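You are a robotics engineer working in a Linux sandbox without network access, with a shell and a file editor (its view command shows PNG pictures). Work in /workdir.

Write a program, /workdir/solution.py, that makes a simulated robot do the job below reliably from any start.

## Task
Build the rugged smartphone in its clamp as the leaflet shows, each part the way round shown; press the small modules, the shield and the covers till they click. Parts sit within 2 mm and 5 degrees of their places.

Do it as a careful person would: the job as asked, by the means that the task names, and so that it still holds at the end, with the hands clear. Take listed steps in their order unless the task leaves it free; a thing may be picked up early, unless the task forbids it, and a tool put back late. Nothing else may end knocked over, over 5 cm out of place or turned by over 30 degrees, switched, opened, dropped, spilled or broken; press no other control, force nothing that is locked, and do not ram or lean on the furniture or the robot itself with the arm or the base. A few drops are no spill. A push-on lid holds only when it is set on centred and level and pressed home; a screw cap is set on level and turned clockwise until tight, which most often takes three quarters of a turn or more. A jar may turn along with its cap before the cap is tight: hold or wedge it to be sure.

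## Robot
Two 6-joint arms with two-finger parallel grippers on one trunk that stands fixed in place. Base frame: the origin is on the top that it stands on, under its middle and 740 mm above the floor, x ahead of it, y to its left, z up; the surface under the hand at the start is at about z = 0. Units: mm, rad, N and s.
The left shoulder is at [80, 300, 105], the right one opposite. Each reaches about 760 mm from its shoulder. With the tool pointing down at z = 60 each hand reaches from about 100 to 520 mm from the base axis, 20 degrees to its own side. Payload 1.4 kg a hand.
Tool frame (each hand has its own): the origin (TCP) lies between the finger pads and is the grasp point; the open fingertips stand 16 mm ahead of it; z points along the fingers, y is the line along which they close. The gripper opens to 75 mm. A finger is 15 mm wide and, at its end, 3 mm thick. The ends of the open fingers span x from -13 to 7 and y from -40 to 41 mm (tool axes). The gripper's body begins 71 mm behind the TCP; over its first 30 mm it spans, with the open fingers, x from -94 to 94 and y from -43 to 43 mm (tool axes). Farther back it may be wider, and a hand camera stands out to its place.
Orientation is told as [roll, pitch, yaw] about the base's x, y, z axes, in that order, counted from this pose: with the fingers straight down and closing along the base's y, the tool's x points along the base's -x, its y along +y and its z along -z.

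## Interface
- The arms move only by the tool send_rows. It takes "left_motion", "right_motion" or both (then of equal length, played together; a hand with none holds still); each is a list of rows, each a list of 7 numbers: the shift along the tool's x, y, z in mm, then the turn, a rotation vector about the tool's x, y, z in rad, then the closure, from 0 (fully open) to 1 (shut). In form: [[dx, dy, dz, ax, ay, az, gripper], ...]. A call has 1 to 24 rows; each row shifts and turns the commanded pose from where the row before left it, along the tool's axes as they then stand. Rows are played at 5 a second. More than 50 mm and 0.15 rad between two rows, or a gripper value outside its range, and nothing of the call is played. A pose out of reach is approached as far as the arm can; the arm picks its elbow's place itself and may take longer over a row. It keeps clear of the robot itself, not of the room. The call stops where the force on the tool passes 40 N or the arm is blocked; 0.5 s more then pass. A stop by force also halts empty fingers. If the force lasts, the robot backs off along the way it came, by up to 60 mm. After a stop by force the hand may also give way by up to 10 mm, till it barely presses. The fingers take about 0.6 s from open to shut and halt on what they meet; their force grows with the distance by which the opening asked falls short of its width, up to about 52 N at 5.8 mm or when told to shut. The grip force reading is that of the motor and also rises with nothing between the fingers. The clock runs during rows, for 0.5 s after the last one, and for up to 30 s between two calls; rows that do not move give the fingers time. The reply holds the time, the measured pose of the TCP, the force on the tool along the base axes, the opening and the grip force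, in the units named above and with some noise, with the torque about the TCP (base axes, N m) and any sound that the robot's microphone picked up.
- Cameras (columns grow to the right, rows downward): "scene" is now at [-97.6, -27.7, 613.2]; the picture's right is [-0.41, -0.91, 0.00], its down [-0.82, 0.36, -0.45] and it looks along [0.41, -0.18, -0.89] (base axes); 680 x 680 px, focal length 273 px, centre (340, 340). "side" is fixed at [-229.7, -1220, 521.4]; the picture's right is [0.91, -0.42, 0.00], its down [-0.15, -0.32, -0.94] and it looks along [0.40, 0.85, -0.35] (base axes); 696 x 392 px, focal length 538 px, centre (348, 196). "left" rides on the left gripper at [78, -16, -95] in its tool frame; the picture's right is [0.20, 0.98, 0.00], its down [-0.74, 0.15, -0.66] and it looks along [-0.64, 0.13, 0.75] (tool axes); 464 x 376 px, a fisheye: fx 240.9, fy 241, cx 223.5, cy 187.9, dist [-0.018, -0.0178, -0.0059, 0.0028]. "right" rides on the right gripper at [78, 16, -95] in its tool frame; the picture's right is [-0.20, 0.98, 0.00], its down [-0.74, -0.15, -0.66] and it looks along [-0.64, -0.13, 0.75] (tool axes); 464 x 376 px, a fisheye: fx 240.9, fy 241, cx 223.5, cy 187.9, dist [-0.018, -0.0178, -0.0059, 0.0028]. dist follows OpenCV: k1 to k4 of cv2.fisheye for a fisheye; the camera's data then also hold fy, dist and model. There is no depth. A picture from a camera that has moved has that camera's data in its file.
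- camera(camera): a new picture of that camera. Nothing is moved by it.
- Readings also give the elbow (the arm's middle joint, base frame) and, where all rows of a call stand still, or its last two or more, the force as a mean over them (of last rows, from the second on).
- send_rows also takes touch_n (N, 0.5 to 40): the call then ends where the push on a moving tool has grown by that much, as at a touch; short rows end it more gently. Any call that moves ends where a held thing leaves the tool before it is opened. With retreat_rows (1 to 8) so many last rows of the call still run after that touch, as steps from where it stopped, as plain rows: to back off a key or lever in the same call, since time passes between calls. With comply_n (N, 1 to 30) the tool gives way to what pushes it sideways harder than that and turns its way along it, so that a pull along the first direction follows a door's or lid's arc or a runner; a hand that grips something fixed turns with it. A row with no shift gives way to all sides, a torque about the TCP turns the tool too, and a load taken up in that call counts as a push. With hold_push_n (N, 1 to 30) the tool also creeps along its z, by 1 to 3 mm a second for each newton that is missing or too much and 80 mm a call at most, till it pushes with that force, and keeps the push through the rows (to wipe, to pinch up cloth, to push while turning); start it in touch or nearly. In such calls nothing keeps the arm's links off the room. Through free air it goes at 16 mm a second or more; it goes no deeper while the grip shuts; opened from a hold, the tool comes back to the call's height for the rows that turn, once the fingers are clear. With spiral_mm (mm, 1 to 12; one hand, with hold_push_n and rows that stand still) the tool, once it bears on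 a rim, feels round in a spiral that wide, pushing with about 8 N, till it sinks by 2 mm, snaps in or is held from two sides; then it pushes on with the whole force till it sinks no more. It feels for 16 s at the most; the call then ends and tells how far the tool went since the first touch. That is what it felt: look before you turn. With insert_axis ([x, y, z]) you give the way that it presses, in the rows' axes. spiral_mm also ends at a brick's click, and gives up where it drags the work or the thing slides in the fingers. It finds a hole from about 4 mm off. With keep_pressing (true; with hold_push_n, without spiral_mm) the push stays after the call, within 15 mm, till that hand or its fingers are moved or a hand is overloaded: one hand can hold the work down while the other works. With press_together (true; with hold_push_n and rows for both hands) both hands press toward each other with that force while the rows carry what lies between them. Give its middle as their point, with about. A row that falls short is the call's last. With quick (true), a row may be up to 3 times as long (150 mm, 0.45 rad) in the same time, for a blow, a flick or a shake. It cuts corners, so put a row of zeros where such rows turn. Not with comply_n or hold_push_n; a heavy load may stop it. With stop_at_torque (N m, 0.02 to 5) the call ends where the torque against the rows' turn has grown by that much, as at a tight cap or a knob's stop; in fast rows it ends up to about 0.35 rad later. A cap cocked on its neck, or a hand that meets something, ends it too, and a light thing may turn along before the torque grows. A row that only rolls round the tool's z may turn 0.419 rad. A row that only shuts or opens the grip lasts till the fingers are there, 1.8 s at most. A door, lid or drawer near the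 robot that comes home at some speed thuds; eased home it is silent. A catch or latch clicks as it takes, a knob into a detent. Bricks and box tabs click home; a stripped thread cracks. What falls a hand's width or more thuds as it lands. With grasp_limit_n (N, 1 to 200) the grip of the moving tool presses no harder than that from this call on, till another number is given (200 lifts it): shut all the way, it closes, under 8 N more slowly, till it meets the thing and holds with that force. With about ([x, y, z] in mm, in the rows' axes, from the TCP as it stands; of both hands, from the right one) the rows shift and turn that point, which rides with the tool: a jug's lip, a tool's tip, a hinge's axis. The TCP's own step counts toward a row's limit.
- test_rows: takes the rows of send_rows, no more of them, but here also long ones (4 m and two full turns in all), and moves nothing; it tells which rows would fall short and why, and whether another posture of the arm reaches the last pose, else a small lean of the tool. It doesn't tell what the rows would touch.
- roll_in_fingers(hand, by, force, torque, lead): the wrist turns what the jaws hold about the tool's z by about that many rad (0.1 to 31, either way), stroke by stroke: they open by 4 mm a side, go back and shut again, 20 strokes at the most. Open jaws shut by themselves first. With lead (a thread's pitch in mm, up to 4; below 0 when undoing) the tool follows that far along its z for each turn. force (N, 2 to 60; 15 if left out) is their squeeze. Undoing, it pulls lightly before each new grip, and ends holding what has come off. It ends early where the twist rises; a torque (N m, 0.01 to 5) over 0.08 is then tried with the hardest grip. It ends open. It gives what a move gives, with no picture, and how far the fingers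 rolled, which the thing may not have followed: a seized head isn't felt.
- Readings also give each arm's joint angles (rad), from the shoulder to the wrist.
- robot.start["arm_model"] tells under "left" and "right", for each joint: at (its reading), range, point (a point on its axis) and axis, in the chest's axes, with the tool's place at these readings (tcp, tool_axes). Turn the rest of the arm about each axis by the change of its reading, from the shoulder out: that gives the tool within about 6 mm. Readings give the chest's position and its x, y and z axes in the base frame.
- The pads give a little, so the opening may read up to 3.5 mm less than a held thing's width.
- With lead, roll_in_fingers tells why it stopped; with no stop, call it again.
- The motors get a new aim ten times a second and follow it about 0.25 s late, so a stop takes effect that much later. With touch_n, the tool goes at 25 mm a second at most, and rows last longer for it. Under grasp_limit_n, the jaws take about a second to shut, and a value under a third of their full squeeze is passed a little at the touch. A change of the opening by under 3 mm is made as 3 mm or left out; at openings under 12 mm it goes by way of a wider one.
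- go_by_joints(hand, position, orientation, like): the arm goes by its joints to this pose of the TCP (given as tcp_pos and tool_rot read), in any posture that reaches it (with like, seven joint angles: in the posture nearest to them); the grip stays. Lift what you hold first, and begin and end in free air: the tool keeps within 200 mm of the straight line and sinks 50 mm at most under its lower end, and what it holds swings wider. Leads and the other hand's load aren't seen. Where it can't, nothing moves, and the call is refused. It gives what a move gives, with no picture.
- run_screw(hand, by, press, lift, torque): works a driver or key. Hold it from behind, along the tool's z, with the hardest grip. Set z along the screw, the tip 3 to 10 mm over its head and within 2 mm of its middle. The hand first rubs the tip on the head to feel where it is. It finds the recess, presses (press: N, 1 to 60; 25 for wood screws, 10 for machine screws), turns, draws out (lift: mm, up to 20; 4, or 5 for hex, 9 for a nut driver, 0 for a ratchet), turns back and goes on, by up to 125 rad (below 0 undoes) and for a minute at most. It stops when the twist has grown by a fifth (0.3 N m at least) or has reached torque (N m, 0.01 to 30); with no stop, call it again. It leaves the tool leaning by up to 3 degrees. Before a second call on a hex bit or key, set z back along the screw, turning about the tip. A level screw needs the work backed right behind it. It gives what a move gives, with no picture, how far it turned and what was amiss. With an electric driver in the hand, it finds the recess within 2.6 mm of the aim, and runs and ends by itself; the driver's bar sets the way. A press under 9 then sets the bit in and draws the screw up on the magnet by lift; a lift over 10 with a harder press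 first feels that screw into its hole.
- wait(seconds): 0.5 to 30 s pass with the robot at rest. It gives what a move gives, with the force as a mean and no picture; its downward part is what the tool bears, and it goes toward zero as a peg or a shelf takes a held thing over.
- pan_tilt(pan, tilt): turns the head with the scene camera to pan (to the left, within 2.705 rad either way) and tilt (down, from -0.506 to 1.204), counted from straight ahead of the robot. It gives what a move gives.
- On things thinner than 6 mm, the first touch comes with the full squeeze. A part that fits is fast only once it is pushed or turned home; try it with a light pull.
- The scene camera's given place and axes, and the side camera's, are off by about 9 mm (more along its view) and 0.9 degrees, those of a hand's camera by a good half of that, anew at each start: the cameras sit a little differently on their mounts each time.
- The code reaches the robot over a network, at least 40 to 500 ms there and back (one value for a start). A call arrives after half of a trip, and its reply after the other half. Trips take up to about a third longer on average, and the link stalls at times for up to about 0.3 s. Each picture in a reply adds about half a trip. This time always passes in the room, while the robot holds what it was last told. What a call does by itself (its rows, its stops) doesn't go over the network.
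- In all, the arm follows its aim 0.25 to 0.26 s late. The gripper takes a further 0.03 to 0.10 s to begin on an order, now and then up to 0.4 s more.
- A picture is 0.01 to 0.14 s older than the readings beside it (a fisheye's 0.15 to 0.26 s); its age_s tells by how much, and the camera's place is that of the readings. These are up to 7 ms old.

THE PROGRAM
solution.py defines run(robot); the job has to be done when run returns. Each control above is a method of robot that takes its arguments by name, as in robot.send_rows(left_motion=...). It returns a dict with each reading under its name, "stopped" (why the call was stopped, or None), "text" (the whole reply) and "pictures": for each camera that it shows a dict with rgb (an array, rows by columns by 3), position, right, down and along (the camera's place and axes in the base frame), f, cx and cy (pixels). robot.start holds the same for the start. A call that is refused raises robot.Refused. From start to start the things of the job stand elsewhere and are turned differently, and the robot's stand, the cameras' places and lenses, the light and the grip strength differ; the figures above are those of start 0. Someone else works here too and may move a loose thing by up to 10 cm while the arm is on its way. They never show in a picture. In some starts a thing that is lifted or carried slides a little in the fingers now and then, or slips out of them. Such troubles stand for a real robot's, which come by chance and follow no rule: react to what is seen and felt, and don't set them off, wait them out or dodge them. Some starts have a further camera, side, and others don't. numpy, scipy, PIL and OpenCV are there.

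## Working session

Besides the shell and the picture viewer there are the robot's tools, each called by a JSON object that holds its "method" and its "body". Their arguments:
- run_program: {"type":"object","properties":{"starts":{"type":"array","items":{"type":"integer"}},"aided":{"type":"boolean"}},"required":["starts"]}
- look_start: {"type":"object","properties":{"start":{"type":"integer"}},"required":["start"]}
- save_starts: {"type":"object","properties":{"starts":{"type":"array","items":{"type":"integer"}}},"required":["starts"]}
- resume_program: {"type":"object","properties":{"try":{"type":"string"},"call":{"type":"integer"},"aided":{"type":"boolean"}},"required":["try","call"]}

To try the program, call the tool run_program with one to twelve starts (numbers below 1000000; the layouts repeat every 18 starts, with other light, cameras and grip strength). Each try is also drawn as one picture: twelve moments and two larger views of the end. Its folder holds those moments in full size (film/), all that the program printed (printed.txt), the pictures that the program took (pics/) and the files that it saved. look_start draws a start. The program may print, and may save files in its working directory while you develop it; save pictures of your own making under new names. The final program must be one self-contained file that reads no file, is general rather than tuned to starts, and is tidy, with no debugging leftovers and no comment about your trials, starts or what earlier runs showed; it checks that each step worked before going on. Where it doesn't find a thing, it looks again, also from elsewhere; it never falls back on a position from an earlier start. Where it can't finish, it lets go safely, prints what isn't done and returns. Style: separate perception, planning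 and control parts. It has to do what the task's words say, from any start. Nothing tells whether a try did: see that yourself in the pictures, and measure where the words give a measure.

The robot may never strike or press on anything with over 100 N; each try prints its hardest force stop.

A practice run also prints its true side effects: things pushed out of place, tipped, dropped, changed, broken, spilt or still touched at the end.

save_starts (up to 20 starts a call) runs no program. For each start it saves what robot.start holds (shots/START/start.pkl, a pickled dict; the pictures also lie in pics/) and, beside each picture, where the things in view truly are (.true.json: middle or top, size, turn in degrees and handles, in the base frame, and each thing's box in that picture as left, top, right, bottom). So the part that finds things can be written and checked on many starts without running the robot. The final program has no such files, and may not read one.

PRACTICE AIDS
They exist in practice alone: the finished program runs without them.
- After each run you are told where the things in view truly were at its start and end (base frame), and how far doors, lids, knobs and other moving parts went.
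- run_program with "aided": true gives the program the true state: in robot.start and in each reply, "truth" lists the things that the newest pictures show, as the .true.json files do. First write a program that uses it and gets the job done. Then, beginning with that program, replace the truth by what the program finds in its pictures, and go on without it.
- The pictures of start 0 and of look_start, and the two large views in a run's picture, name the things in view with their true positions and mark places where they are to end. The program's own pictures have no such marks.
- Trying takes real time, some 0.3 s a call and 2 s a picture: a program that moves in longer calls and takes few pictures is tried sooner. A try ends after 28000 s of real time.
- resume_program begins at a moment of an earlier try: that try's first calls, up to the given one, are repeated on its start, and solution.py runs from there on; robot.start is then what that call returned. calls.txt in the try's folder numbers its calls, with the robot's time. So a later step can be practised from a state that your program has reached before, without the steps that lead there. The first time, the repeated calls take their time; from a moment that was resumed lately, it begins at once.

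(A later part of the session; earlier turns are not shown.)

```bash
cd /workdir && cat src/b_shapes.py src/d_world.py
```

```text
# ======================================================================================
# What the things look like. Each thing's frame has its origin in the middle of its foot;
# x runs along the phone toward its speaker end and y away from the robot, as in the leaflet.
# ======================================================================================

TABLE = np.array([112.0, 148.0, 178.0])
FLOOR = 18.0
LEAFLET_WIDTH, LEAFLET_HEIGHT, LEAFLET_LEAN = 420.0, 297.0, 26.8 * DEG


def solid(outline, top, colour, bottom=0.0, trust=1.0):
    return prism(outline, bottom, top), colour, trust


def label(outline, height, colour, trust=1.0):
    return solid(outline, height, colour, height - 0.1, trust)


def marked(outline, top, colour, *marks, bottom=0.0):
    """A solid with marks, each an outline and a colour, printed one over the other on its top."""
    return [solid(outline, top, colour, bottom)] + [
        label(mark, top + 0.01 * (layer + 1), paint) for layer, (mark, paint) in enumerate(marks)]


def lens(diameter, x, y):
    return (circle(diameter, x, y), (170, 170, 172)), (circle(diameter - 3.0, x, y), (42, 45, 62))


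def stripes(count, pitch, outline, colour):
    return [(outline + np.multiply(pitch, index - (count - 1) / 2), colour) for index in range(count)]


def ring(outer, inner, top, colour, bottom=0.0, trust=1.0):
    return [solid([outer[i - 1], outer[i], inner[i], inner[i - 1]], top, colour, bottom, trust) for i in range(len(outer))]


def cover_outline(width, depth, radius, side):
    """A cover for one end of the phone: the two corners on that side are round."""
    rounded, sharp = rectangle(width, depth, radius=radius), rectangle(width, depth)
    return np.vstack([rounded[rounded[:, 0] * side > 0], sharp[sharp[:, 0] * side < 0]])


SOLIDS = {
    "large black camera": [
        solid(square(15.8), 7.5, (52, 52, 52), 1.1),
        *marked(circle(13.8), 9.1, (50, 50, 50), (circle(7.8), (52, 54, 72)), bottom=5)],
    "small teal camera": [
        solid(square(9.9), 7.6, (30, 125, 120), 1.0),
        *marked(circle(7.8), 8.9, (45, 45, 48), (circle(6.0), (52, 54, 72)), bottom=5)],
    "white earpiece": marked(rectangle(12.0, 9.0), 7.2, (205, 205, 200), (rectangle(7.8, 3.8), (45, 45, 45)), bottom=0.7),
    "gold camera": [
        solid(square(13.0), 7.6, (180, 145, 70), 1.4),
        *marked(circle(10.8), 9.0, (45, 45, 48), (circle(8.1), (52, 54, 72)), bottom=5)],
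    "green main board": [
        solid([(12.0, 22.1), (3.0, 31.2), (-12.1, 31.1), (-12.1, -31.5), (12.0, -31.4)], 1.5, (45, 105, 65), 0.1),
        *marked(rectangle(16.7, 30.9, 0, -7.3), 7.1, (170, 172, 175), (rectangle(13.7, 27.7, 0, -7.0), (45, 105, 65)),
                (rectangle(12.3, 13.3, 0, -1.2), (52, 52, 52)), (rectangle(10.6, 8.2, 0, -15.0), (52, 52, 52)), bottom=1.3),
        solid(rectangle(10.1, 12.3, -4.0, 20.0), 2.8, (52, 52, 52), 2),
        solid(rectangle(16.0, 2.9, 0, -27.5), 3.2, (205, 205, 200), 2)],
    "copper shield": [solid(rectangle(20.2, 34.5), 5.8, (160, 95, 55), -0.3)],
    "red headphone jack": marked(rectangle(14.9, 7.9), 7.1, (185, 55, 42), *stripes(3, (4.0, 0), rectangle(1.8, 6.0), (175, 130, 60)), bottom=0.8),
    "blue charging module": [
        solid(rectangle(13.1, 22.3), 1.3, (35, 52, 105)),
        solid(rectangle(12.5, 14.6), 6.5, (45, 95, 185))],
    "loudspeaker": marked(rectangle(35.7, 23.7), 8.3, (72, 72, 74), (rectangle(20.4, 15.5), (185, 185, 188)),
                          (rectangle(16.0, 11.0), (48, 48, 48)), bottom=0.9),
    "silver buzzer": marked(rectangle(19.4, 9.5), 6.6, (170, 172, 178), (rectangle(10.0, 7.1), (135, 75, 165)), bottom=0.6),
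    "yellow card reader": marked(square(16.0), 6.9, (205, 178, 55), (square(12.1), (165, 168, 175)), bottom=1.0),
    "silver battery": marked(rectangle(54.2, 64.7), 8.8, (185, 185, 187), (rectangle(54.4, 7.4, 0, 28.3), (45, 95, 185)), bottom=0.0),
    "black camera cover": [
        solid(cover_outline(56.1, 78.5, 7.4, -1), 8.2, (48, 48, 50), 1.4),
        *marked(rectangle(21.8, 55.7, -14.2, 6.5, 5.1), 14.2, (72, 73, 78),
                *lens(15.5, -14.1, 23.2), *lens(12.5, -14.1, 3.6), *lens(9.4, -14.1, -12.5))],
    "grey speaker cover": [
        solid(cover_outline(49.6, 78.3, 7.6, 1), 8.2, (92, 95, 103), 0.9),
        *marked(rectangle(24.2, 54.7, -1.0, 3.1, 4.3), 13.6, (80, 83, 90),
                *stripes(5, (0, 3.4), rectangle(15.9, 1.4, -1.0, 17.7), (45, 46, 48)))],
    "orange battery door": [
        solid(rectangle(58.0, 78.3), 8.3, (205, 100, 42), 0.9),
        solid(rectangle(17.8, 44.2, 0, 0, 4.0), 13.1, (58, 58, 58))],
}


class Part:
    """place is the middle of its foot in the phone's frame. turns counts the ways round that look the same.

    Each grip is (axis that the fingers close along, x, y, width, height of the fingertips over the foot).
    depth is how far the part sinks between what surrounds its place; squeeze is the grip's force.
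    base is the part that it sits on. leeway is how far aside and how far too high it may look while it lies in its place, before it has clicked.
    tries is how often it is offered to its place with one grip: long parts swing in the fingers when they miss."""

    def __init__(self, name, place, turns, grips, kind="module", depth=2.0, squeeze=35, base=None):
        self.name, self.turns, self.grips, self.depth, self.squeeze = name, turns, grips, depth, squeeze
        self.clicks, self.module, self.lid = kind != "loose", kind == "module", kind == "lid"
        self.hollow, self.base = kind in ("shield", "lid"), base
        self.leeway = {"module": (1.5, 2.2), "shield": (2.7, 2.6), "lid": (2.2, 4.0), "loose": (1.4, 1.3)}[kind]
        self.tries = {"shield": 1, "lid": 2}.get(kind, 3)
        self.places = [pose(place) @ flat_pose(0, 0, turn * 2 * np.pi / turns) for turn in range(turns)]
        self.corners = np.concatenate([points for points, _, _ in SOLIDS[name]])
        self.size = np.r_[np.ptp(self.corners[:, :2], axis=0), self.corners[:, 2].max()]
        self.radius = np.hypot(*self.size[:2]) / 2

    def span(self, hold):
        """The part's whole width between the fingers."""
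        return self.size["xy".index(hold.side[1])]

    def misfit(self, in_phone):
        """How far the part is from its place: its corners sideways, its middle upward, and its lean."""
        error = min((inverse(place) @ in_phone for place in self.places), key=lambda each: abs(yaw_of(each)))
        foot = prism(rectangle(*self.size[:2]), 0, 0)
        return np.abs(moved(error, foot) - foot)[:, :2].max(), error[2, 3], np.arccos(min(error[2, 2], 1.0))


def across(width, depth, height=3.2):
    return [("x", 0, 0, width, height), ("y", 0, 0, depth, height)]


# In the order of the leaflet's steps.
PARTS = {part.name: part for part in (
    Part("large black camera", (-68, 23, FLOOR), 4, across(16, 16)),
    Part("small teal camera", (-68, -12.5, FLOOR), 4, across(10, 10)),
    Part("white earpiece", (-68, -27.5, FLOOR), 2, across(12, 9)),
    Part("gold camera", (-68, 3.5, FLOOR), 4, across(13, 13)),
    Part("green main board", (-43, 0, FLOOR), 1, [("x", 0, -4, 17, 3.8), ("y", 0, -7, 31, 4.2)], "loose"),
    Part("copper shield", (-43, -7, FLOOR + 3), 2, across(21, 35, 2.2), "shield", depth=4.2, base="green main board"),
    Part("red headphone jack", (69, -27, FLOOR), 2, across(15, 8)),
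    Part("blue charging module", (70, -7, FLOOR), 2, across(12, 15)),
    Part("loudspeaker", (56, 20, FLOOR), 2, across(36, 24, 3.7)),
    Part("silver buzzer", (47, -26, FLOOR), 2, across(20, 10)),
    Part("yellow card reader", (46, -5, FLOOR), 4, across(16, 16)),
    Part("silver battery", (3, 0, FLOOR), 1, across(54, 64, 4.5), "loose", squeeze=22),
    Part("black camera cover", (-54, 0, 21), 1, [("x", -14, 0, 22, 9.8), ("y", -14, 6.5, 56, 9.8)], "lid"),
    Part("grey speaker cover", (57, 0, 21), 1, [("x", -1, 0, 24, 9.8), ("y", 0, 3, 55, 9.8)], "lid"),
    Part("orange battery door", (3, 0, 21), 2, [("x", 0, 0, 18, 9.6), ("y", 0, 0, 44, 9.6)], "lid", depth=7.5))}


def phone_solids():
    """The empty phone in its clamp; the frame's origin is on the table under the phone's middle."""
    inner = rectangle(158.5, 72.1, radius=5)
    solids = [solid(rectangle(245.4, 86.9), 6.7, (150, 150, 152), trust=0.15),
              *[solid(rectangle(14, 53.8, side * 89.2), 17.9, (42, 88, 158), 6.7) for side in (1, -1)],
              solid(rectangle(5, 16, 107), 22, (150, 150, 152), 6.7, trust=0),
              solid(rectangle(8, 12, 118), 23, (40, 40, 40), 11, trust=0),
              solid(inner, FLOOR, (100, 102, 107), 14, trust=0),
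              *ring(rectangle(164.5, 78.1, radius=8), inner, 22, (45, 46, 48), 14, trust=0.4),
              label(rectangle(17.8, 41.9, -43, -3, 1.5), FLOOR + 0.1, (152, 92, 50)),
              label(rectangle(49.7, 59.9, 3.05, 0, 1.5), FLOOR + 0.1, (57, 59, 65))]
    for part in PARTS.values():
        x, y, _ = part.places[0][:3, 3]
        if part.module:
            solids += [label(rectangle(6.6, 3.8, x, y), FLOOR + 0.14, (45, 45, 45)),
                       label(rectangle(3.8, 1.7, x, y), FLOOR + 0.24, (190, 165, 90))]
    return solids


# Three cross sections of a finger in the tool's frame, from its tip back; y counts from the pad outward.
FINGER = np.array([[(6.5, -0.1, 13.5), (-3.5, -0.3, 12.7), (6.7, 2.6, 13.8), (-3.5, 2.4, 12.7)],
                   [(9.9, 0.3, -2.2), (-14.5, -0.1, 2.1), (7.5, 6.3, -9.8), (-9.8, 5.9, 2.0)],
                   [(18.8, 3.3, -61.3), (-52.7, 2.4, -41.5), (6.4, 25.9, -57.3), (-41.7, 27.0, -45.5)]])


def finger_solids(gap):
    return [((FINGER[i:i + 2].reshape(-1, 3) + (0, gap / 2, 0)) * (1, side, 1), (52, 54, 56), 1.0)
            for side in (1, -1) for i in (0, 1)]
# ======================================================================================
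# Perception: where the hands and the things truly are
# ======================================================================================

HANDS = ("left", "right")
JOINTS = [0, 1, 3, 4, 5, 6]
LINK_WEIGHTS = np.array([13.7, 10.8, 7.8, 7.8])


def read_pose(reply, hand):
    roll, pitch, yaw = reply[hand + "_tool_rot"]
    axes = rotation((0, 0, yaw)) @ rotation((0, pitch, 0)) @ rotation((roll, 0, 0)) @ DOWN
    return pose(reply[hand + "_tcp_pos"], axes)


class Chain:
    """The six joints of an arm: a swivel, three joints in one plane, a wrist that swings sideways, and a roll."""

    def __init__(self, start, hand):
        model = start["arm_model"][hand]
        chest = pose(start["chest position"], orthonormal(np.array(start["chest axes"]).T))
        self.rest, self.limits = np.array(model["at"])[JOINTS], np.array(model["range"])[JOINTS]
        self.points = moved(chest, np.array(model["point"])[JOINTS])
        self.axes = unit(np.array(model["axis"])[JOINTS]) @ chest[:3, :3].T
        self.tool = chest @ pose(model["tcp"], orthonormal(np.array(model["tool_axes"]).T))
        wrist = self.points[5] + self.axes[5] * (self.axes[5] @ (self.points[4] - self.points[5]))
        self.wrist_in_tool = moved(inverse(self.tool), wrist)
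        self.heading = np.arctan2(*(wrist - self.points[0])[1::-1])
        self.plane = np.cross(self.axes[1], UP) + 1j * UP
        self.links = np.diff(np.vstack([self.points[1:4], wrist]), axis=0) @ self.plane
        self.across = np.cross(self.axes[4], self.axes[5])

    def forward(self, angles):
        """The tool's pose, and a point on each joint's axis and its direction."""
        motion, points, axes = np.eye(4), [], []
        for axis, point, angle in zip(self.axes, self.points, angles - self.rest):
            points.append(moved(motion, point))
            axes.append(motion[:3, :3] @ axis)
            motion = motion @ screw(axis, point, angle)
        return motion @ self.tool, np.array(points), np.array(axes)

    def solve(self, tool):
        """Joint angles for a pose of the tool, whatever their limits; None if the arm is too short."""
        heading = np.arctan2(*(moved(tool, self.wrist_in_tool) - self.points[0])[1::-1])
        swivel = wrapped(heading - self.heading) * np.sign(self.axes[0, 2])
        tool = screw(self.axes[0], self.points[0], -swivel) @ tool
        turn = tool[:3, :3] @ self.tool[:3, :3].T
        pointing, normal = turn @ self.axes[5], self.axes[1]
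        swing = (np.arcsin(np.clip(normal @ pointing, -1, 1)) - np.arcsin(normal @ self.axes[5])) * np.sign(normal @ self.across)
        swung = rotation(self.axes[4] * swing)
        pitch = -np.angle((pointing @ self.plane) / (swung @ self.axes[5] @ self.plane))
        rolled = (rotation(normal * pitch) @ swung).T @ turn @ self.axes[4]
        roll = np.arctan2(-rolled @ self.across, rolled @ self.axes[4])
        upper, fore, hand = self.links
        span = (moved(tool, self.wrist_in_tool) - self.points[1]) @ self.plane - hand * np.exp(-1j * pitch)
        bend = (abs(span) ** 2 - abs(upper) ** 2 - abs(fore) ** 2) / (2 * abs(upper * fore))
        if abs(bend) > 1:
            return None
        elbow = np.arccos(bend) + np.angle(fore / upper)
        shoulder = -np.angle(span / (upper + fore * np.exp(-1j * elbow)))
        return self.rest + (swivel, shoulder, elbow, pitch - shoulder - elbow, swing, roll)

    def bend(self, angles):
        """How far the elbow is from straight."""
        return angles[2] - self.rest[2] - np.angle(self.links[1] / self.links[0])

    def margin(self, angles):
        """How far the joints are from the nearest limit."""
        return -1.0 if angles is None else min((angles - self.limits[:, 0]).min(), (self.limits[:, 1] - angles).min())


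class Posture:
    """An arm as its motors read it. direction tells for each joint which way it moved last."""

    def __init__(self, chain, angles, direction):
        self.angles, self.direction = angles, direction
        self.tool, self.points, self.axes = chain.forward(angles)
        centres = np.vstack([(self.points[1:4] + self.points[2:5]) / 2, 0.7 * self.points[5] + 0.3 * self.tool[:3, 3]])
        carried = np.arange(4) >= np.array([0, 0, 1, 2, 3, 3])[:, None]
        levers = np.einsum("jlc,jc->jl", centres - self.points[:, None], np.cross(-UP, self.axes))
        load = (levers * carried) @ LINK_WEIGHTS / 1000
        self.causes = np.stack([np.ones(6), load, direction, np.ones(6)])


# What a joint's true angle has beyond its reading: an offset, a sag for each N m of load, a slack against
# the way it last moved, and a drift that changes from posture to posture. Expected values and their spreads:
JOINT_ERRORS = DEG * np.array([[0, 0, 0, 0, 0, 0], [0, 0.04, 0.1, 0.45, 0.85, 0.4],
                               [-0.1, -0.045, 0, 0, -0.04, -0.05], [0, 0, 0, 0, 0, 0]])
JOINT_SPREADS = DEG * np.array([[1.5, 1.2, 1.2, 2, 2, 2.5], [0, 0.03, 0.08, 0.3, 0.4, 0.3],
                                [0.03, 0.02, 0.02, 0.02, 0.02, 0.03], [0.07, 0.07, 0.05, 0.1, 0.18, 0.12]])
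DRIFT_RANGE = 0.6
SLACK = np.maximum(np.abs(JOINT_ERRORS[2]), 0.04 * DEG)


class World:
    """A Kalman filter over the arms' errors, the cameras' mounts and the poses of all things.

    A frame is a pose in the base frame together with its twist's derivatives by the filter's states.
    A thing's holder is the hand or the phone that it moves with, or None for the table."""

    def __init__(self, start):
        self.values, self.slots, self.holder, self.covariance = {}, {}, {}, np.zeros((0, 0))
        self.chains = {hand: Chain(start, hand) for hand in HANDS}
        self.postures, self.gaps, self.lost, self.seated, self.sounds, self.leaflet = {}, {}, set(), set(), [], None
        self.barred = []
        for hand in HANDS:
            self.read(hand, start)
            mount = inverse(read_pose(start, hand)) @ Picture(start["pictures"][hand]).pose
            self.set((hand, "joints"), JOINT_ERRORS.copy(), JOINT_SPREADS.ravel())
            self.set((hand, "stand"), np.eye(4), [0.7, 0.7, 0.7, 0.001, 0.001, 0.001])
            self.set((hand, "mount"), mount, [3.5, 3.5, 7, 0.01, 0.01, 0.01])
        self.set(("scene", "mount"), np.eye(4), [7, 7, 12, 0.015, 0.015, 0.015])

    def set(self, key, value, spread, holder=None):
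        """Give a state a new value, and forget what was known of it."""
        if key not in self.slots:
            self.slots[key] = slice(len(self.covariance), len(self.covariance) + len(spread))
            self.covariance = np.pad(self.covariance, (0, len(spread)))
        self.values[key], self.holder[key] = value, holder
        self.lost.discard(key)
        self.forget(key, spread)

    def forget(self, key, spread):
        """Drop what was known of a state in the directions for which a spread is given."""
        index = self.slots[key].start + np.flatnonzero(spread)
        self.covariance[index] = self.covariance[:, index] = 0
        self.loosen(key, spread)

    def loosen(self, key, spread):
        self.covariance[self.slots[key], self.slots[key]] += np.diag(np.square(spread))

    def doubt(self, hand, wholly=False):
        """Trust less what is known of an arm's drift, which a push or a jolt changes, or of all its errors."""
        self.loosen((hand, "joints"), (JOINT_SPREADS * np.array([0.5 * wholly] * 3 + [0.7])[:, None]).ravel())

    def play(self, name, shift, turn):
        """A spread in the directions in which a thing can move: fingers let it slide along their pads and swing between them."""
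        closing = np.abs(self.values[name][1, :3]) > 0.7
        return np.repeat((shift, turn), 3) * (np.r_[~closing, closing] if self.holder[name] in HANDS else 1)

    def read(self, hand, reply):
        """Take in an arm's newest readings."""
        chain, before = self.chains[hand], self.postures.get(hand)
        angles, direction = chain.solve(read_pose(reply, hand)), np.zeros(6)
        self.gaps[hand] = reply[hand + "_finger_gap"]
        if angles is None:
            angles = np.array(reply[hand + "_joint angles"])[JOINTS]
        if before:
            step = angles - before.angles
            direction = np.clip(before.direction + step / SLACK, -1, 1)
            kept = np.ones(24)
            kept[18:] = np.exp(-(np.abs(step) + 0.3 * np.abs(step).max()) / DRIFT_RANGE)
            slot = self.slots[hand, "joints"]
            self.values[hand, "joints"] *= kept.reshape(4, 6)
            self.covariance[slot] *= kept[:, None]
            self.covariance[:, slot] *= kept
            self.loosen((hand, "joints"), JOINT_SPREADS.ravel() * np.sqrt(1 - kept ** 2))
        self.postures[hand] = Posture(chain, angles, direction)

    def _fixed(self, matrix):
        return matrix, np.zeros((6, len(self.covariance)))

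    def _extended(self, frame, key):
        result, derivatives = frame[0] @ self.values[key], frame[1].copy()
        derivatives[:, self.slots[key]] += adjoint(result)
        return result, derivatives

    def tool(self, hand):
        posture = self.postures[hand]
        motion, derivatives = self._extended(self._fixed(np.eye(4)), (hand, "stand"))
        errors, twists = (self.values[hand, "joints"] * posture.causes).sum(0), []
        for axis, point, error in zip(posture.axes, posture.points, errors):
            direction = motion[:3, :3] @ axis
            twists.append(np.r_[np.cross(moved(motion, point), direction), direction])
            motion = motion @ screw(axis, point, error)
        derivatives[:, self.slots[hand, "joints"]] = np.tile(np.transpose(twists), 4) * posture.causes.ravel()
        return motion @ posture.tool, derivatives

    def camera(self, picture):
        carrier = self.tool(picture.camera) if picture.camera in HANDS else self._fixed(picture.pose)
        return self._extended(carrier, (picture.camera, "mount"))

    def thing(self, name):
        if name in HANDS:
            return self.tool(name)
        return self._fixed(np.eye(4)) if name is None else self._extended(self.thing(self.holder[name]), name)

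    def things(self):
        return [key for key in self.values if isinstance(key, str) and key not in self.lost]

    def where(self, name):
        return self.thing(name)[0]

    def seen_from(self, frame, name):
        """A thing's pose in a frame, and the derivatives of its own twist."""
        place, derivatives = self.thing(name)
        return inverse(frame[0]) @ place, adjoint(inverse(place)) @ (derivatives - frame[1])

    def expect(self, picture, name):
        """A thing's pose in a picture's camera frame, and its covariance."""
        placement, derivatives = self.seen_from(self.camera(picture), name)
        return placement, derivatives @ self.covariance @ derivatives.T

    def hand_over(self, name, holder):
        self.values[name], derivatives = self.seen_from(self.thing(holder), name)
        change = np.eye(len(self.covariance))
        change[self.slots[name]] = derivatives
        self.covariance, self.holder[name] = change @ self.covariance @ change.T, holder

    def update(self, frame_of, name, found, information, pull, noise):
        """Take in the normal equations for a thing's twist from the pose found in a frame.

        noise is the covariance of the errors that those equations leave out."""
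        damping = np.linalg.inv(np.eye(6) + information @ noise)
        information, pull, taken = damping @ information, damping @ pull, np.zeros(len(self.covariance))
        for _ in range(2):
            placement, derivatives = self.seen_from(frame_of(), name)
            shared = self.covariance @ derivatives.T
            gain = shared @ np.linalg.inv(np.eye(6) + information @ derivatives @ shared)
            step = gain @ (pull - information @ (to_twist(inverse(found) @ placement) - derivatives @ taken)) - taken
            for key, slot in self.slots.items():
                if key[1] == "joints":
                    self.values[key] = self.values[key] + step[slot].reshape(4, 6)
                else:
                    self.values[key] = self.values[key] @ from_twist(step[slot])
            taken += step
        self.covariance -= gain @ information @ shared.T
        self.covariance = (self.covariance + self.covariance.T) / 2

    def touch(self, name, point, height, spread):
        """Take in the height of a point of a hand or a thing."""
        place = self.where(name)
        up = place[2, :3]
        row = np.r_[up, np.cross(point, up)] / spread
        self.update(lambda: self._fixed(np.eye(4)), name, place, np.outer(row, row),
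                    row * (height - moved(place, point)[2]) / spread, np.zeros((6, 6)))

    def errors(self, hand, angles):
        """What the joints would truly have beyond their readings at these angles."""
        posture = Posture(self.chains[hand], angles, np.zeros(6))
        return (self.values[hand, "joints"] * posture.causes)[:2].sum(0)

    def angles_for(self, hand, target):
        """The angles that the motors would read with the tool truly at the target; None if it is too far."""
        angles = self.chains[hand].solve(inverse(self.values[hand, "stand"]) @ target)
        return None if angles is None else angles - self.errors(hand, angles)
```

```bash
cd /workdir && cat src/g_plan.py; cat dev/hooks.py dev/st.py dev/ev.py dev/lg.sh dev/sm.sh
```

```text
# ======================================================================================
# Planning: what is in the way, how to take a part, and how to get there
# ======================================================================================

TIP = np.array([1.5, 0.0, 16.0])
TIP_HALF_WIDTH = 5.0
TRAVEL_HEIGHT = 62.0
PICK_PLAY = 6.0
TILTS = (0.0, -0.12, -0.24, -0.36, -0.48, -0.62, 0.15, 0.3, 0.45)
FINGER_POINTS = np.array([section[corner] + across * (section[corner + 1] - section[corner])
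                          for section in [FINGER[i] + share * (FINGER[i + 1] - FINGER[i])
                                          for i, shares in ((0, (0, 0.2, 0.45, 0.7)), (1, (0, 0.3, 0.6, 1))) for share in shares]
                          for corner in (0, 2) for across in (0, 0.5, 1)]
                         + [(x, y, TIP[2]) for x in (-3.5, 1.5, 6.5) for y in (0, 2.6)])
BODY_POINTS = np.array([(-52, 0, -108), (0, 0, -108), (58, 0, -105), (-44, 0, -145)])
BODY_CORNERS = np.array([(x, y, -71) for x in (-94, 20) for y in (-43, 0, 43)])


def tip_of(tool):
    return moved(tool, TIP)


def tool_at(tip, yaw, tilt=0.0):
    """The tool with its fingertips at a point; a tilt below zero lowers the camera's side."""
    return pose(tip, rotation((0, 0, yaw)) @ rotation((0, tilt, 0)) @ DOWN) @ pose(-TIP)


def parked(hand):
    side = 1 if hand == "left" else -1
    return tool_at((266, side * 441, 120), side * 0.6)


class Hold:
    """One way of holding a part: tool is the tool's pose in the part's frame."""

    def __init__(self, hand, grip, quarter, tilt):
        self.hand, self.tilt, self.side = hand, tilt, (hand, grip[0], quarter)
        _, x, y, self.width, self.height = grip
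        self.tool = tool_at((x, y, self.height + TIP_HALF_WIDTH * abs(np.sin(tilt))), quarter * np.pi / 2, tilt)

    def centred(self, in_tool):
        """A part's pose in the tool's frame, once the shutting fingers have squared and centred it."""
        middle = moved(in_tool, tip_of(self.tool))
        turn = np.cross(in_tool[:3, :3] @ self.tool[:3, 1], (0, 1, 0))
        return shifted(screw(turn, middle, 1.0) @ in_tool, (0, -middle[1], 0))


def holds_of(grips):
    return [Hold(hand, grip, quarter, tilt) for hand in HANDS for grip in grips
            for quarter in ((1, 3) if grip[0] == "x" else (0, 2)) for tilt in TILTS]


class Room:
    """Everything that a hand has to keep clear of while the other is parked, as boxes with margins."""

    def __init__(self, world, hand, without=None):
        self.world, self.hand, self.chain = world, hand, world.chains[hand]
        boxes = [(pose((0, 0, 400)), (22, 22, 400), 12), (pose(), (45, 45, 25), 4)]
        for chain in world.chains.values():
            boxes += [(pose(chain.points[0] * (1, 1, 0)), *box) for box in (((38, 100, 8), 4), ((36, 36, 145), 3))]
        self.robot_boxes = len(boxes)
        if world.leaflet is not None:
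            phone, sheet = world.where("phone"), world.leaflet @ pose(axes=rotation((0, LEAFLET_LEAN, 0)))
            boxes += [(sheet @ pose((90, 0, LEAFLET_HEIGHT / 2 - 20)), (90, LEAFLET_WIDTH / 2 + 3, LEAFLET_HEIGHT / 2 + 20), 7),
                      (world.leaflet @ pose((96, 0, 0)), (96, LEAFLET_WIDTH / 2, 5), 4),
                      (phone, (123, 43.5, 7), 2.5), (phone @ pose((114, 0, 0)), (10, 9, 23), 2)]
            boxes += [(phone @ pose((side * 89, 0, 0)), (7, 27, 18), 0.5) for side in (1, -1)]
            boxes += [(phone @ pose((side * 80.75, 0, 0)), (1.5, 39, 22), 0) for side in (1, -1)]
            boxes += [(phone @ pose((0, side * 37.55, 0)), (82, 1.5, 22), 0) for side in (1, -1)]
        for name in world.things():
            if name in PARTS and name != without and world.holder[name] not in HANDS:
                place = world.where(name)
                boxes += [(place @ pose((points.min(0) + points.max(0)) / 2), np.ptp(points, axis=0) / 2, 0 if world.holder[name] else 2)
                          for points, _, _ in SOLIDS[name] if np.ptp(points[:, 2]) > 0.5]
        for arm, chain in world.chains.items():
            if arm != hand:
                tool, joints, _ = chain.forward(chain.solve(parked(arm)))
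                boxes += [(pose(centre), (42, 42, 42), 15)
                          for centre in np.vstack([self._arm_points(joints, 1), moved(tool, BODY_POINTS), tool[:3, 3]])]
        self.frames = np.array([inverse(box[0])[:3] for box in boxes])
        self.halves, self.margins = np.array([box[1] for box in boxes]), np.array([box[2] for box in boxes])

    @staticmethod
    def _arm_points(joints, first):
        return np.array([joints[i] + share * (joints[i + 1] - joints[i]) for i in range(first, 3) for share in (0.33, 0.67, 1)]
                        + [joints[4]])

    def distance(self, points, radii=0.0, squeeze=0.0):
        """How far balls are from the nearest box, beyond its margin. squeeze shrinks the robot's own body."""
        outside = np.abs(self.frames[:, :, :3] @ points.T + self.frames[:, :, 3:]) - self.halves[:, :, None]
        distance = np.linalg.norm(np.maximum(outside, 0), axis=1) + np.minimum(outside.max(1), 0)
        distance[:self.robot_boxes] += squeeze
        return (distance - self.margins[:, None] - radii).min(0)

    def around_fingers(self, tool, gap, squeeze=0.0):
        finger = FINGER_POINTS + (0, gap / 2, 0)
        return self.distance(moved(tool, np.vstack([finger, finger * (1, -1, 1)])), 0, squeeze).min()

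    def around_arm(self, tool, margin=0.04, squeeze=0.0):
        """The room around the gripper's body and the arm; below zero also if the pose is out of reach."""
        angles = self.world.angles_for(self.hand, tool)
        if self.chain.margin(angles) < margin:
            return -50.0
        joints = self.chain.forward(angles)[1]
        balls = np.vstack([moved(tool, BODY_POINTS), self._arm_points(joints, 2)[1:]])
        upper_arm = joints[1] + np.linspace(0, 0.6, 4)[:, None] * (joints[2] - joints[1])
        own = np.linalg.norm(balls[:4, None] - upper_arm, axis=2).min() - 80 + squeeze
        return min(self.distance(balls, 42, squeeze).min(), self.distance(moved(tool, BODY_CORNERS), 5, squeeze).min(),
                   own, balls[:, 2].min() - 50)

    def eased(self, tool, margin=0.06):
        """The pose, leaning about the fingertips as far as the wrist needs."""
        for _ in range(8):
            angles = self.world.angles_for(self.hand, tool)
            excess = 0.15 if angles is None else angles[3] - self.chain.limits[3, 1] + margin
            if excess <= 0:
                break
            tip = tip_of(tool)
            tool = screw(unit(np.cross(tip - self.chain.points[0], UP)), tip, min(excess + 0.005, 0.3)) @ tool
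        return tool

    def _leg(self, start, end):
        """Poses along a straight line between two poses, kept off the arm's own foot."""
        foot = self.chain.points[0] * (1, 1, 0)
        tips, facing = [tip_of(start) - foot, tip_of(end) - foot], []
        for tip, tool in zip(tips, (start, end)):
            local = rotation((0, 0, -np.arctan2(tip[1], tip[0]))) @ tool[:3, :3] @ DOWN
            yaw = np.arctan2(local[1, 0] - local[0, 1], local[0, 0] + local[1, 1])
            facing.append(np.r_[yaw, rotation_vector(local @ rotation((0, 0, -yaw)))])
        radii = [np.hypot(*tip[:2]) for tip in tips]
        count = int(max(np.linalg.norm(tips[1] - tips[0]) / 35, np.abs(facing[1] - facing[0]).max() / 0.14)) + 1
        poses = []
        for share in np.arange(1, count + 1) / count:
            tip, turn = tips[0] + share * (tips[1] - tips[0]), facing[0] + share * (facing[1] - facing[0])
            least = min(radii[0] + 900 * share, radii[1] + 900 * (1 - share), 240, max(radii))
            tip[:2] *= max(1, least / np.hypot(*tip[:2]))
            axes = rotation((0, 0, np.arctan2(tip[1], tip[0]))) @ rotation(turn[1:]) @ rotation((0, 0, turn[0])) @ DOWN
            poses.append(self.eased(pose(tip + foot, axes) @ pose(-TIP), 0.06 if share < 1 else 0.02))
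        return poses

    def route(self, start, end, gap):
        """Poses from one pose to another: up, across by the way with the most room, and down."""
        high = [self.eased(shifted(tool, UP * max(TRAVEL_HEIGHT - tip_of(tool)[2], 0))) for tool in (start, end)]
        foot, best = self.chain.points[0] * (1, 1, 0), None
        stops = [None] + [tool_at(foot + (radius * np.cos(heading), radius * np.sin(heading), TRAVEL_HEIGHT + 15), heading)
                          for radius in (270, 210, 330) for heading in (0, -0.5, 0.5, -0.9, 0.9)]
        for stop in stops:
            poses = self._leg(*high) if stop is None else self._leg(high[0], stop) + self._leg(stop, high[1])
            room = min(min(self.around_arm(tool, 0.0), self.around_fingers(tool, gap)) for tool in poses)
            if best is None or room > best[0] + 1:
                best = room, poses
            if room > 0:
                break
        rise = [self.eased(shifted(start, UP * lift), 0.02) for lift in (12, 25) if lift < tip_of(high[0])[2] - tip_of(start)[2]]
        return rise + high[:1] + best[1] + [end]

    def cost(self, tool, gap, slack=0.0):
        """How awkward it is to work at a pose; infinite if it can't be done.

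        With slack, tight places count too, above all by the robot's body, which the robot itself keeps clear of."""
        if any(hand == self.hand and np.all(np.less(apart(tool, other), (8, 0.1))) for hand, other in self.world.barred):
            return np.inf
        squeeze, raised = 20 * slack, shifted(tool, UP * (TRAVEL_HEIGHT - tip_of(tool)[2]))
        arm = self.around_arm(tool, 0.07 - 0.015 * slack, squeeze)
        fingers = self.around_fingers(tool, gap, squeeze / 3) if arm > -2 * slack else -np.inf
        if fingers < -slack or self.around_arm(self.eased(raised), squeeze=squeeze) < -2 * slack:
            return np.inf
        angles, tilt = self.world.angles_for(self.hand, tool), np.arccos(min(-tool[2, 2], 1.0))
        return (3 * tilt ** 2 + 0.3 * tilt + 2 * max(0.15 - self.chain.margin(angles), 0) + 0.25 * max(2.5 - fingers, 0)
                + 0.02 * max(10 + squeeze - arm, 0) + 2.5 * max(1.1 - self.chain.bend(angles), 0) ** 2)


class Move:
    """A hold, and where the part goes with it: a place in the phone's frame, or a spot on the table."""

    def __init__(self, part, hold, place=None, spot=None):
        self.part, self.hold, self.place, self.spot = part, hold, place, spot


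class Planner:
    """Chooses holds, spots on the table and points of view."""

    def __init__(self, world):
        self.world, self.setbacks, self.views = world, collections.Counter(), []
        self.cells = grid(330, 840, 30, 0).reshape(-1, 3) + (330, 0, 0)
        reach = np.min([np.hypot(*(self.cells - chain.points[0])[:, :2].T) for chain in world.chains.values()], 0)
        self.cells = self.cells[(reach > 70) & (reach < 600)]

    def _rooms(self, part):
        return {hand: Room(self.world, hand, part.name) for hand in HANDS}

    def _takings(self, part, rooms, holds):
        """The costs of the holds with which a part can be taken from where it lies."""
        lying, play = levelled(self.world.where(part.name)), 2 if self.world.holder[part.name] else PICK_PLAY
        for slack in (0.0, 1.5):
            costs = {hold: rooms[hold.hand].cost(lying @ hold.tool, hold.width + play, slack) for hold in holds}
            costs = {hold: cost + 0.4 * self.setbacks[part.name, hold.side] for hold, cost in costs.items() if cost < np.inf}
            if costs:
                break
        return costs

    def _seatings(self, part, rooms, holds):
        """For each hold with which a part can go into the phone, the cost and the place."""
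        phone, found = self.world.where("phone"), {}
        for slack in (0.0, 1.0):
            for hold, place in itertools.product(holds, part.places):
                cost = 1.5 * rooms[hold.hand].cost(phone @ place @ hold.tool, hold.width, slack)
                if cost < found.get(hold, (np.inf,))[0]:
                    found[hold] = cost, place
            if found:
                break
        return {hold: (cost + 0.4 * self.setbacks[part.name, hold.side], place) for hold, (cost, place) in found.items()}

    @staticmethod
    def _best_few(costs):
        best = {}
        for hold in sorted(costs, key=costs.get):
            best.setdefault(hold.side, hold)
        return {hold: costs[hold] for hold in list(best.values())[:4]}

    def _detour(self, part, rooms, takings, seatings):
        """The cost of the best way by a free spot on the table, the hold that takes the part there, and the spot."""
        takings, seatings = self._best_few(takings), self._best_few(seatings)
        spots = grid(170, 480, 30, 0).reshape(-1, 3) + (290, 0, 0)
        spots = spots[rooms["left"].distance(spots + 4 * UP) > part.radius + 14]
        effort = sum(np.linalg.norm(spots - self.world.where(name)[:3, 3], axis=1) for name in (part.name, "phone")) / 1500
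        for hand in {next(iter(holds)).hand for holds in (takings, seatings) if holds}:
            effort += np.maximum(np.abs(np.hypot(*(spots - self.world.chains[hand].points[0])[:, :2].T) - 290) - 50, 0) / 200
        best = np.inf, None, None
        for rank, index in enumerate(np.argsort(effort)[:60]):
            for yaw in np.arange(12) * np.pi / 6:
                spot = flat_pose(*spots[index, :2], yaw)
                there, hold = min(((cost + rooms[hold.hand].cost(spot @ hold.tool, hold.width + 2 * PICK_PLAY), hold)
                                   for hold, cost in takings.items()), key=lambda item: item[0])
                if there < best[0]:
                    there += min((cost + rooms[each.hand].cost(spot @ each.tool, each.width + 2 * PICK_PLAY)
                                  for each, cost in seatings.items()), default=0)
                    best = min(best, (there, hold, spot), key=lambda item: item[0])
            if best[0] < min(takings.values()) + min(seatings.values(), default=0) + 0.2 + 0.05 * rank:
                break
        return best

    def next_move(self, part):
        """The next move toward a part's place; None if there is none."""
        rooms, holds = self._rooms(part), holds_of(part.grips)
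        takings, seatings = self._takings(part, rooms, holds), self._seatings(part, rooms, holds)
        if not takings:
            return self._clearing(part)
        direct = {hold: takings[hold] + seatings[hold][0] for hold in takings if hold in seatings}
        hold, seating_costs = min(direct, key=direct.get, default=None), {hold: cost for hold, (cost, _) in seatings.items()}
        toll = 0.7 * (1 + self.setbacks[part.name, "detour"])
        if seatings and direct.get(hold, np.inf) > min(takings.values()) + min(seating_costs.values()) + toll:
            cost, carrying, spot = self._detour(part, rooms, takings, seating_costs)
            NOTE("detour", cost, direct.get(hold))
            if cost + toll < direct.get(hold, np.inf):
                return Move(part, carrying, spot=spot)
        NOTE("direct", direct.get(hold))
        return hold and Move(part, hold, place=seatings[hold][1])

    def _clearing(self, part):
        """A move that takes a neighbour out of the way of a part."""
        world = self.world
        gaps = {other: apart(world.where(other.name), world.where(part.name))[0] - other.radius - part.radius
                for other in PARTS.values() if other is not part and other.name in world.things() and other.name not in world.seated}
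        for other in sorted(gaps, key=gaps.get):
            rooms = self._rooms(other)
            takings = self._takings(other, rooms, holds_of(other.grips)) if gaps[other] < 25 else None
            _, hold, spot = self._detour(other, rooms, takings, {}) if takings else (0, None, None)
            if hold:
                return Move(other, hold, spot=spot)
        return None

    def spot_for(self, part, hold):
        """A free spot for a part that is in the hand; None if there is none."""
        rooms = self._rooms(part)
        seatings = {each: cost for each, (cost, _) in self._seatings(part, rooms, holds_of(part.grips)).items()}
        return self._detour(part, rooms, {hold: 0.0}, seatings)[2]

    def pressing(self, part, working):
        """The hold with which shut fingertips press on a part's top; None if there is none."""
        _, x, y, _, _ = part.grips[0]
        rooms, lying = self._rooms(part), levelled(self.world.where(part.name))
        costs = {hold: rooms[hold.hand].cost(lying @ hold.tool, 0, 0.5) + 0.5 * (hold.hand != working)
                 + 0.1 * apart(lying @ hold.tool, self.world.where(hold.hand))[1] + 0.3 * self.setbacks[part.name, "press", hold.side]
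                 for hold in holds_of([(axis, x, y, 0, part.size[2]) for axis in "xy"])}
        hold = min(costs, key=costs.get)
        return hold if costs[hold] < np.inf else None

    def views_of(self, name, hand):
        """Poses from which a hand's camera sees a thing from several sides."""
        point, foot = self.world.where(name)[:3, 3] * (1, 1, 0), self.world.chains[hand].points[0] * (1, 1, 0)
        for turn, ahead, height, tilt in ((0, 20, 105, 0), (0.9, 6, 75, 0), (-0.9, 6, 75, 0), (0, 0, 60, -0.3)):
            yaw = np.arctan2(*(point - foot)[1::-1]) + turn
            span = point + ahead * np.array([np.cos(yaw), np.sin(yaw), 0]) - foot
            yield tool_at(foot + unit(span) * min(np.linalg.norm(span), 480) + height * UP, yaw, tilt)

    def prepare_views(self, lenses, scenery):
        """Work out which cells of the table the cameras show from the poses that the hands can take."""
        for hand in HANDS:
            room, mount, lens = Room(self.world, hand), self.world.values[hand, "mount"], lenses[hand]
            foot, fingers = room.chain.points[0] * (1, 1, 0), (Shape(finger_solids(0)), inverse(mount))
            for radius, heading, turn in itertools.product((190, 280, 370, 440), np.arange(-100, 101, 25) * DEG, (0, -1.1, 1.1, -1.9, 1.9)):
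                tool = room.eased(tool_at(foot + (radius * np.cos(heading), radius * np.sin(heading), 110), heading + turn))
                if min(room.around_arm(tool), room.around_fingers(tool, 0)) > 8:
                    camera = inverse(tool @ mount)
                    cells = moved(camera, self.cells)
                    shown = lens.inside(lens.project(cells), 30) & (np.linalg.norm(cells, axis=1) < 350)
                    shown &= ~hidden([fingers] + [(shape, camera @ place) for shape, place in scenery], cells)
                    self.views.append((hand, tool, shown))

    def search_views(self, centre, spread, working):
        """Hands and poses that show the table around a point; each place comes up again from elsewhere."""
        interest, views = np.exp(-np.hypot(*(self.cells - centre)[:, :2].T) / spread) + 0.002, list(self.views)
        while views:
            tips = {hand: tip_of(self.world.where(hand)) for hand in HANDS}
            worth = [interest[shown].sum() * (1 if hand == working else 0.5) / (600 + np.linalg.norm(tip_of(tool) - tips[hand]))
                     for hand, tool, shown in views]
            working, tool, shown = views.pop(int(np.argmax(worth)))
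            interest[shown] *= 0.08
            yield working, tool


import pickle, time, traceback
np.set_printoptions(precision=2,suppress=True,linewidth=200)
CAP=1800; LOGF=open('log.txt','w'); REC=[]; VIEWS=[]; JOB=[]
def _f(a):
    if isinstance(a,(float,np.floating)): return '%.2f'%a
    if isinstance(a,(list,tuple)): return '('+' '.join(_f(x) for x in a)+')'
    return re.sub(r'\s+',' ',str(a)).replace('[ ','[').replace(' ]',']')
def LOG(*a): print(*[x if isinstance(x,str) else _f(x) for x in a],file=LOGF,flush=True)
def TRUE(name):
    t=JOB[0].robot.truth.get(name) if JOB else None
    return '' if not t else 'TRUE %s yaw %s tilt %s z %s'%(t['centre'][:2],t['yaw'],t['tilt'],t.get('foot_top_z'))
def NOTE(*a):
    if a[0]=='look': a=a+('#%d'%(len(REC)-1),)
    if a[0] in('misfit','found','lost'): a=a+(TRUE(a[1]),)
    LOG(*a)
def TRACE(name,fit,good): LOG('    fit %-20s sup %.2f n %d sur %.1f %s'%(name,fit.support,fit.count,fit.surprise,'' if good else 'REJECTED'))
def CALL(hand,rows,options):
    r=hand.reply; h=hand.name
    LOG('  %s t%.1f n%d'%(h[0],r['t'],len(rows)),np.sum(rows,0)[:3],*[k for k in options if k in('spiral_mm','touch_n')],'tip',tip_of(hand.tool()),'F',r[h+'_contact_force'],'gap',r[h+'_finger_gap'],'STOP '+r['stopped'].split('): ')[-1][:60] if r['stopped'] else '','HEARD %s'%r['heard'] if r.get('heard') else '','REACH' if 'out of reach' in r['text'] else '')
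class Rec:
    Refused=None
    def __init__(s,robot): s.r=robot; s.start=robot.start; s.Refused=robot.Refused; s.truth={}; s.note(robot.start); REC.append(('start',{},robot.start))
    def note(s,r):
        for t in r.get('truth') or []: s.truth[t['name']]=t
    def __getattr__(s,n):
        def f(**k):
            if len(REC)>CAP: raise RuntimeError('call cap')
            r=getattr(s.r,n)(**k); s.note(r); REC.append((n,k,r))
            if n!='send_rows' and r.get('heard'): LOG('HEARD',n,r['heard'])
            return r
        return f
_init,_look,_run=Job.__init__,Sight.look,run
def init(s,r): JOB.append(s); _init(s,r)
def look(s,h,focus=None,anew=False):
    i=len(REC); r=_look(s,h,focus,anew); w=s.world
    VIEWS.append((i,h,str(focus),dict(w.gaps),{n:w.expect(s.picture,n) for n in w.things()+[h]},{n:w.where(n) for n in w.things()+[h]})); return r
Job.__init__,Sight.look=init,look
def run(robot):
    t=time.process_time()
    try: _run(Rec(robot))
    except Exception: LOG(traceback.format_exc()); print(traceback.format_exc()[-700:])
    finally:
        pickle.dump((REC,VIEWS),open('rec.pkl','wb')); print('calls',len(REC),'pics',len(VIEWS),'cpu %.0f'%(time.process_time()-t))
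# st.py run...: one line a run: what each part took (p pick, d detour, s spiral, S spiral that snapped/sank, b held press, P finger press, ! setback)
import sys,re,glob
for run in sorted(sum([glob.glob('/workdir/runs/'+a+'*') for a in sys.argv[1:]],[])):
    o=''
    for l in open(run+'/log.txt'):
        if l.startswith('PART'): w=l.split()[1:]; o+=' '+{'camera':w[0][:3]+'C','cover':w[0][:3]+'V'}.get(w[-1],w[-1][:4])+':'
        elif l.startswith('MOVE'): o+='d' if 'spot' in l else 'p'
        elif 'spiral_mm' in l: o+='S' if 'STOP' in l else 's'
        elif l.startswith('bear'): o+='b'
        elif l.startswith('press'): o+='P'
        elif l.startswith('SETBACK'): o+='!' if 'slipped' not in l else 'X'
        elif l.startswith('recover'): o+='?'
        elif l.startswith('barred'): o+='#'
        elif l.startswith('REFUSED'): o+='R'
        elif l.startswith('grip') and 0: o+='g'
        if 'HEARD' in l and 'snap' in l and 'spiral' not in l: o+='*'
        if 'HEARD' in l and 'snap' not in l: o+='<%s>'%l.split('HEARD')[1].strip()[:12]
        if 'STOP' in l and 'spiral' not in l and 'held thing' not in l: o+='[%s]'%l.split('STOP')[1][1:14]
        if 'REACH' in l: o+='r'
    print(run.split('_start')[1].ljust(3),o)
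# ev.py run...: parts whose last true pose is not their place
import pickle,sys,glob,numpy as np
exec(open('/workdir/src/a_geometry.py').read()); exec(open('/workdir/src/b_shapes.py').read())
for run in sorted(sum([glob.glob('/workdir/runs/'+a+'*') for a in sys.argv[1:]],[])):
    try: R,V=pickle.load(open(run+'/rec.pkl','rb'))
    except Exception: continue
    T={}
    for n,k,r in R:
        for t in r.get('truth') or []: T[t['name']]=t
    if not V or 'large black camera' not in T: continue
    c=np.round((np.array(T['large black camera']['centre'][:2])-(23,68)-(25,0))/50)*50+(25,0); o=''
    for n,p in PARTS.items():
        t=T.get(n)
        if not t or t['centre'][2]<12: continue
        x,y,z=p.places[0][:3,3]; d=np.array(t['centre'][:2])-c-(y,-x); dy=wrapped(t['yaw']+90,360/p.turns)
        if np.abs(d).max()>1.2 or t['tilt']>1 or abs(dy)>2 or abs(t['foot_top_z'][0]-z)>0.9: o+=' %s d%s yaw%d t%d z%s;'%(n.split()[-1] if 'c' not in n.split()[-1][0] else n[:9],d,dy,t['tilt'],[int(a) for a in t['foot_top_z']])
    print(run[14:],open(run+'/printed.txt').read().count('is built'),o)
#!/bin/bash
# lg.sh run partname-prefix [from-pattern]
awk -v p="PART $2" 'index($0,p)==1{f=1;print;next} /^PART /{f=0} f' runs/$1/log.txt | awk -v q="${3:-PART}" '$0~q{g=1} g' | sed -E "s/\[?'stops so far[^']*'\]?//; s/ +/ /g; s/\[ /[/g; s/ \]/]/g" | cut -c1-${W:-170}
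#!/bin/bash
# sm.sh run [from-part]: condensed events
grep -E "^(PART|MOVE|SETBACK|misfit|grip|touch|lost|detour|inspect|ease|press)|HEARD|STOP|spiral|touch_n|Traceback" runs/$1/log.txt | sed -E 's/^  ([lr]) t([0-9.]+) n[0-9]+ \[[^]]*\] ?([a-z_]*) tip [^F]*F (\([^)]*\)) gap [0-9.]+/   \1 \2 \3 \4/; s/misfit [a-z ]+/mf /; s/grip [a-z ]+/grip /; s/inspect [a-z ]+/insp /; s/ +$//; s/\.0([],  ])/\1/g' | awk -v p="PART ${2:-}" 'index($0,p)==1{f=1} f' | cut -c1-${W:-110}
```

```bash
cd /workdir && ls runs | tail -20; python dev/st.py 020 022; python dev/ev.py 020 022; grep -n -B14 -A3 "pop" runs/022*43/log.txt | grep -v "fit " | cut -c1-170 | head -80
```

```text
019_start38
019_start40
019_start41
019_start42
020_start29
020_start36
020_start41
020_start43
020_start44
020_start46
020_start48
020_start49
020_start50
020_start51
020_start52
020_start53
021_start7
022_start29
022_start43
022_start50
29   larC:pssspssspsS smaC:p!pS earp:p!p!p!p!dpS golC:psb*<pop>SsbpsS boar:psss shie:psb* jack:p!d
36   larC:pS smaC:pS earp:pS golC:pssspS boar:ps shie:pS jack:pS modu:pS loud:psb* buzz:pS read:pS batt:p#pps blaV:psb* greV:pssb* door:pSb*
41   larC:pS smaC:pS earp:pS golC:pS boar:pXpXps shie:psb* jack:pS modu:#dpS loud:pS buzz:pS read:pS batt:ps blaV:dpS greV:psbsbpsb* door:pssspssb*
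43   larC:pppS smaC:psS earp:psbsb* golC:dpSsbspsS boar:psss shie:psbsbpsbsspsbsspssspsssbpssspsb[the force on ]sbpsbsbPb* jack:#
44   larC:ppS smaC:pS earp:pS golC:pS boar:ps shie:psb* jack:psb* modu:pS loud:psb* buzz:pS read:pS batt:ps blaV:pS greV:psb* door:pssb*
46   larC:pS smaC:pS earp:psb* golC:pS boar:ps shie:psb* jack:pS modu:psb* loud:dpS buzz:pS read:dpS batt:#psps blaV:dpS greV:dpS door:dpsSb*
48   larC:pppsS smaC:pS earp:pS golC:pS boar:psssps shie:psb* jack:psb* modu:dpsbsspS loud:psb* buzz:p!pS read:pS batt:ps blaV:psb* greV:psb* door:psS
49   larC:psS smaC:pS earp:pS golC:pS boar:ps shie:psb* jack:##################dpS modu:psb* loud:psb* buzz:pS read:pS batt:ps blaV:dpsb* greV:pS door:pssspsb*
50   larC:pS smaC:pS earp:pS golC:psssbpS boar:ps shie:pXpsb* jack:pS modu:pS loud:psssbpsb* buzz:p!p!p!p!p!p!p!p!p!p!p!p!p!p!p!p!p!p!p!p!
51   larC:psb* smaC:pS earp:pS golC:psS boar:ps shie:psb* jack:psb* modu:pS loud:psb* buzz:pS read:pS batt:ps blaV:dpsb* greV:psb* door:dpssspssbspSb*
52   larC:psS smaC:pS earp:psb* golC:pS boar:pss shie:pS jack:dpsb* modu:pS loud:dpsb* buzz:psb* read:psb* batt:p!pX
53   larC:pS smaC:dpS earp:pS golC:pS boar:ps shie:psb* jack:psb* modu:psb* loud:pS buzz:pS read:pS batt:pss blaV:dpS greV:psb* door:dpsbss<go_by_joints>*pssbspsb*
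29   larC:pS smaC:pS earp:p!pS golC:psbS boar:ps shie:psb* jack:psb* modu:pS loud:pS buzz:dpsb* read:pSb*<pop, pop>PbPbp<pop>S batt:ps blaV:pS greV:psbsbPb* door:pSb*
43   larC:pS smaC:pppsb* earp:pS golC:dpS boar:ps shie:psb* jack:#####pS modu:psssb*<pop>!psb* loud:psb* buzz:pS read:psbSb*<pop>pS batt:dps blaV:psb* greV:pS door:psSb*
50   larC:pS smaC:pS earp:p!pS golC:pS boar:ps shie:psb* jack:pS modu:pS loud:psb* buzz:pS read:psb* batt:ps blaV:dpsbS greV:p!????##dpS door:pssb*<pop>!X?PbPbp<pop>s
020_start29 0 
020_start36 1 
020_start41 1 
020_start43 0  board d[-2.  0.] yaw0 t1 z[17, 25]; shield d[-2.  0.] yaw0 t1 z[20, 26];
020_start44 1  buzzer d[0. 0.] yaw1 t4 z[18, 26];
020_start46 1 
020_start48 1 
020_start49 1 
020_start50 0 
020_start51 1 
020_start52 0 
020_start53 1 
022_start29 1  board d[0. 1.] yaw2 t5 z[18, 27]; shield d[0. 0.] yaw1 t5 z[21, 29]; loudspeaker d[0. 0.] yaw0 t0 z[19, 27]; buzzer d[0. 0.] yaw0 t0 z[19, 26];
022_start43 1 
022_start50 1  board d[-2.  0.] yaw0 t1 z[17, 25]; shield d[-2.  0.] yaw0 t1 z[20, 26];
1332-   taken [0. 0. 0. 0. 0. 0.] [0. 0. 0. 0. 0. 0.]
1339-bear
1340-  r t617.6 n2 [0. -0.52 13.99] tip [309.23 -278.89 20.4] F (-1.10 0.20 10.80) gap 14.00   
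1341-  r t618.5 n2 [0. -0.52 13.99] tip [308.95 -278.01 19.64] F (-3.10 -3.20 22.20) gap 14.00   
1342-  r t619.5 n2 [0. -0.41 11.19] tip [306.82 -277.47 15.89] F (-4.40 -4.70 30.00) gap 14.00  HEARD snap 
1343:  r t620.5 n2 [0. 1.45 -39.17] tip [308.56 -278.24 22.57] F (-2.60 -0.70 0.50) gap 14.00  HEARD pop 
1344-  r t621.2 n1 [-0.2 0.22 -12.91] tip [307.78 -277.25 29.49] F (2.80 -1.30 -1.80) gap 14.00   
1345-look right blue charging module #416
--
1942-bear
1943-  r t900.7 n2 [0.76 0.42 13.97] tip [312.9 -255.03 20.6] F (1.20 0.70 9.00) gap 14.80   
1944-  r t901.7 n2 [0.76 0.42 13.97] tip [312.61 -255.02 19.28] F (2.00 0.40 19.30) gap 14.80   
1945-  r t902.6 n2 [0.76 0.42 13.97] tip [311.18 -255.11 17.62] F (0.20 1.10 27.40) gap 14.80   
1946-  r t903.4 n1 [0.25 0.14 4.57] tip [310.66 -255.31 17.11] F (1.00 0.20 30.40) gap 14.80  HEARD snap 
1947:  r t904.5 n3 [-2.51 -1.4 -46.49] tip [312.78 -255.31 25.63] F (-2.60 -0.40 -0.20) gap 14.80  HEARD pop 
1948-  r t905.8 n1 [0. 0. 0.] tip [312.71 -255.33 25.24] F (-2.70 -0.30 0.20) gap 23.80   
1949-  r t906.8 n2 [-1.47 -1.61 -22.87] tip [312.04 -255.4 43.69] F (1.70 -0.20 -1.80) gap 23.80   
1950-look right yellow card reader #597
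```

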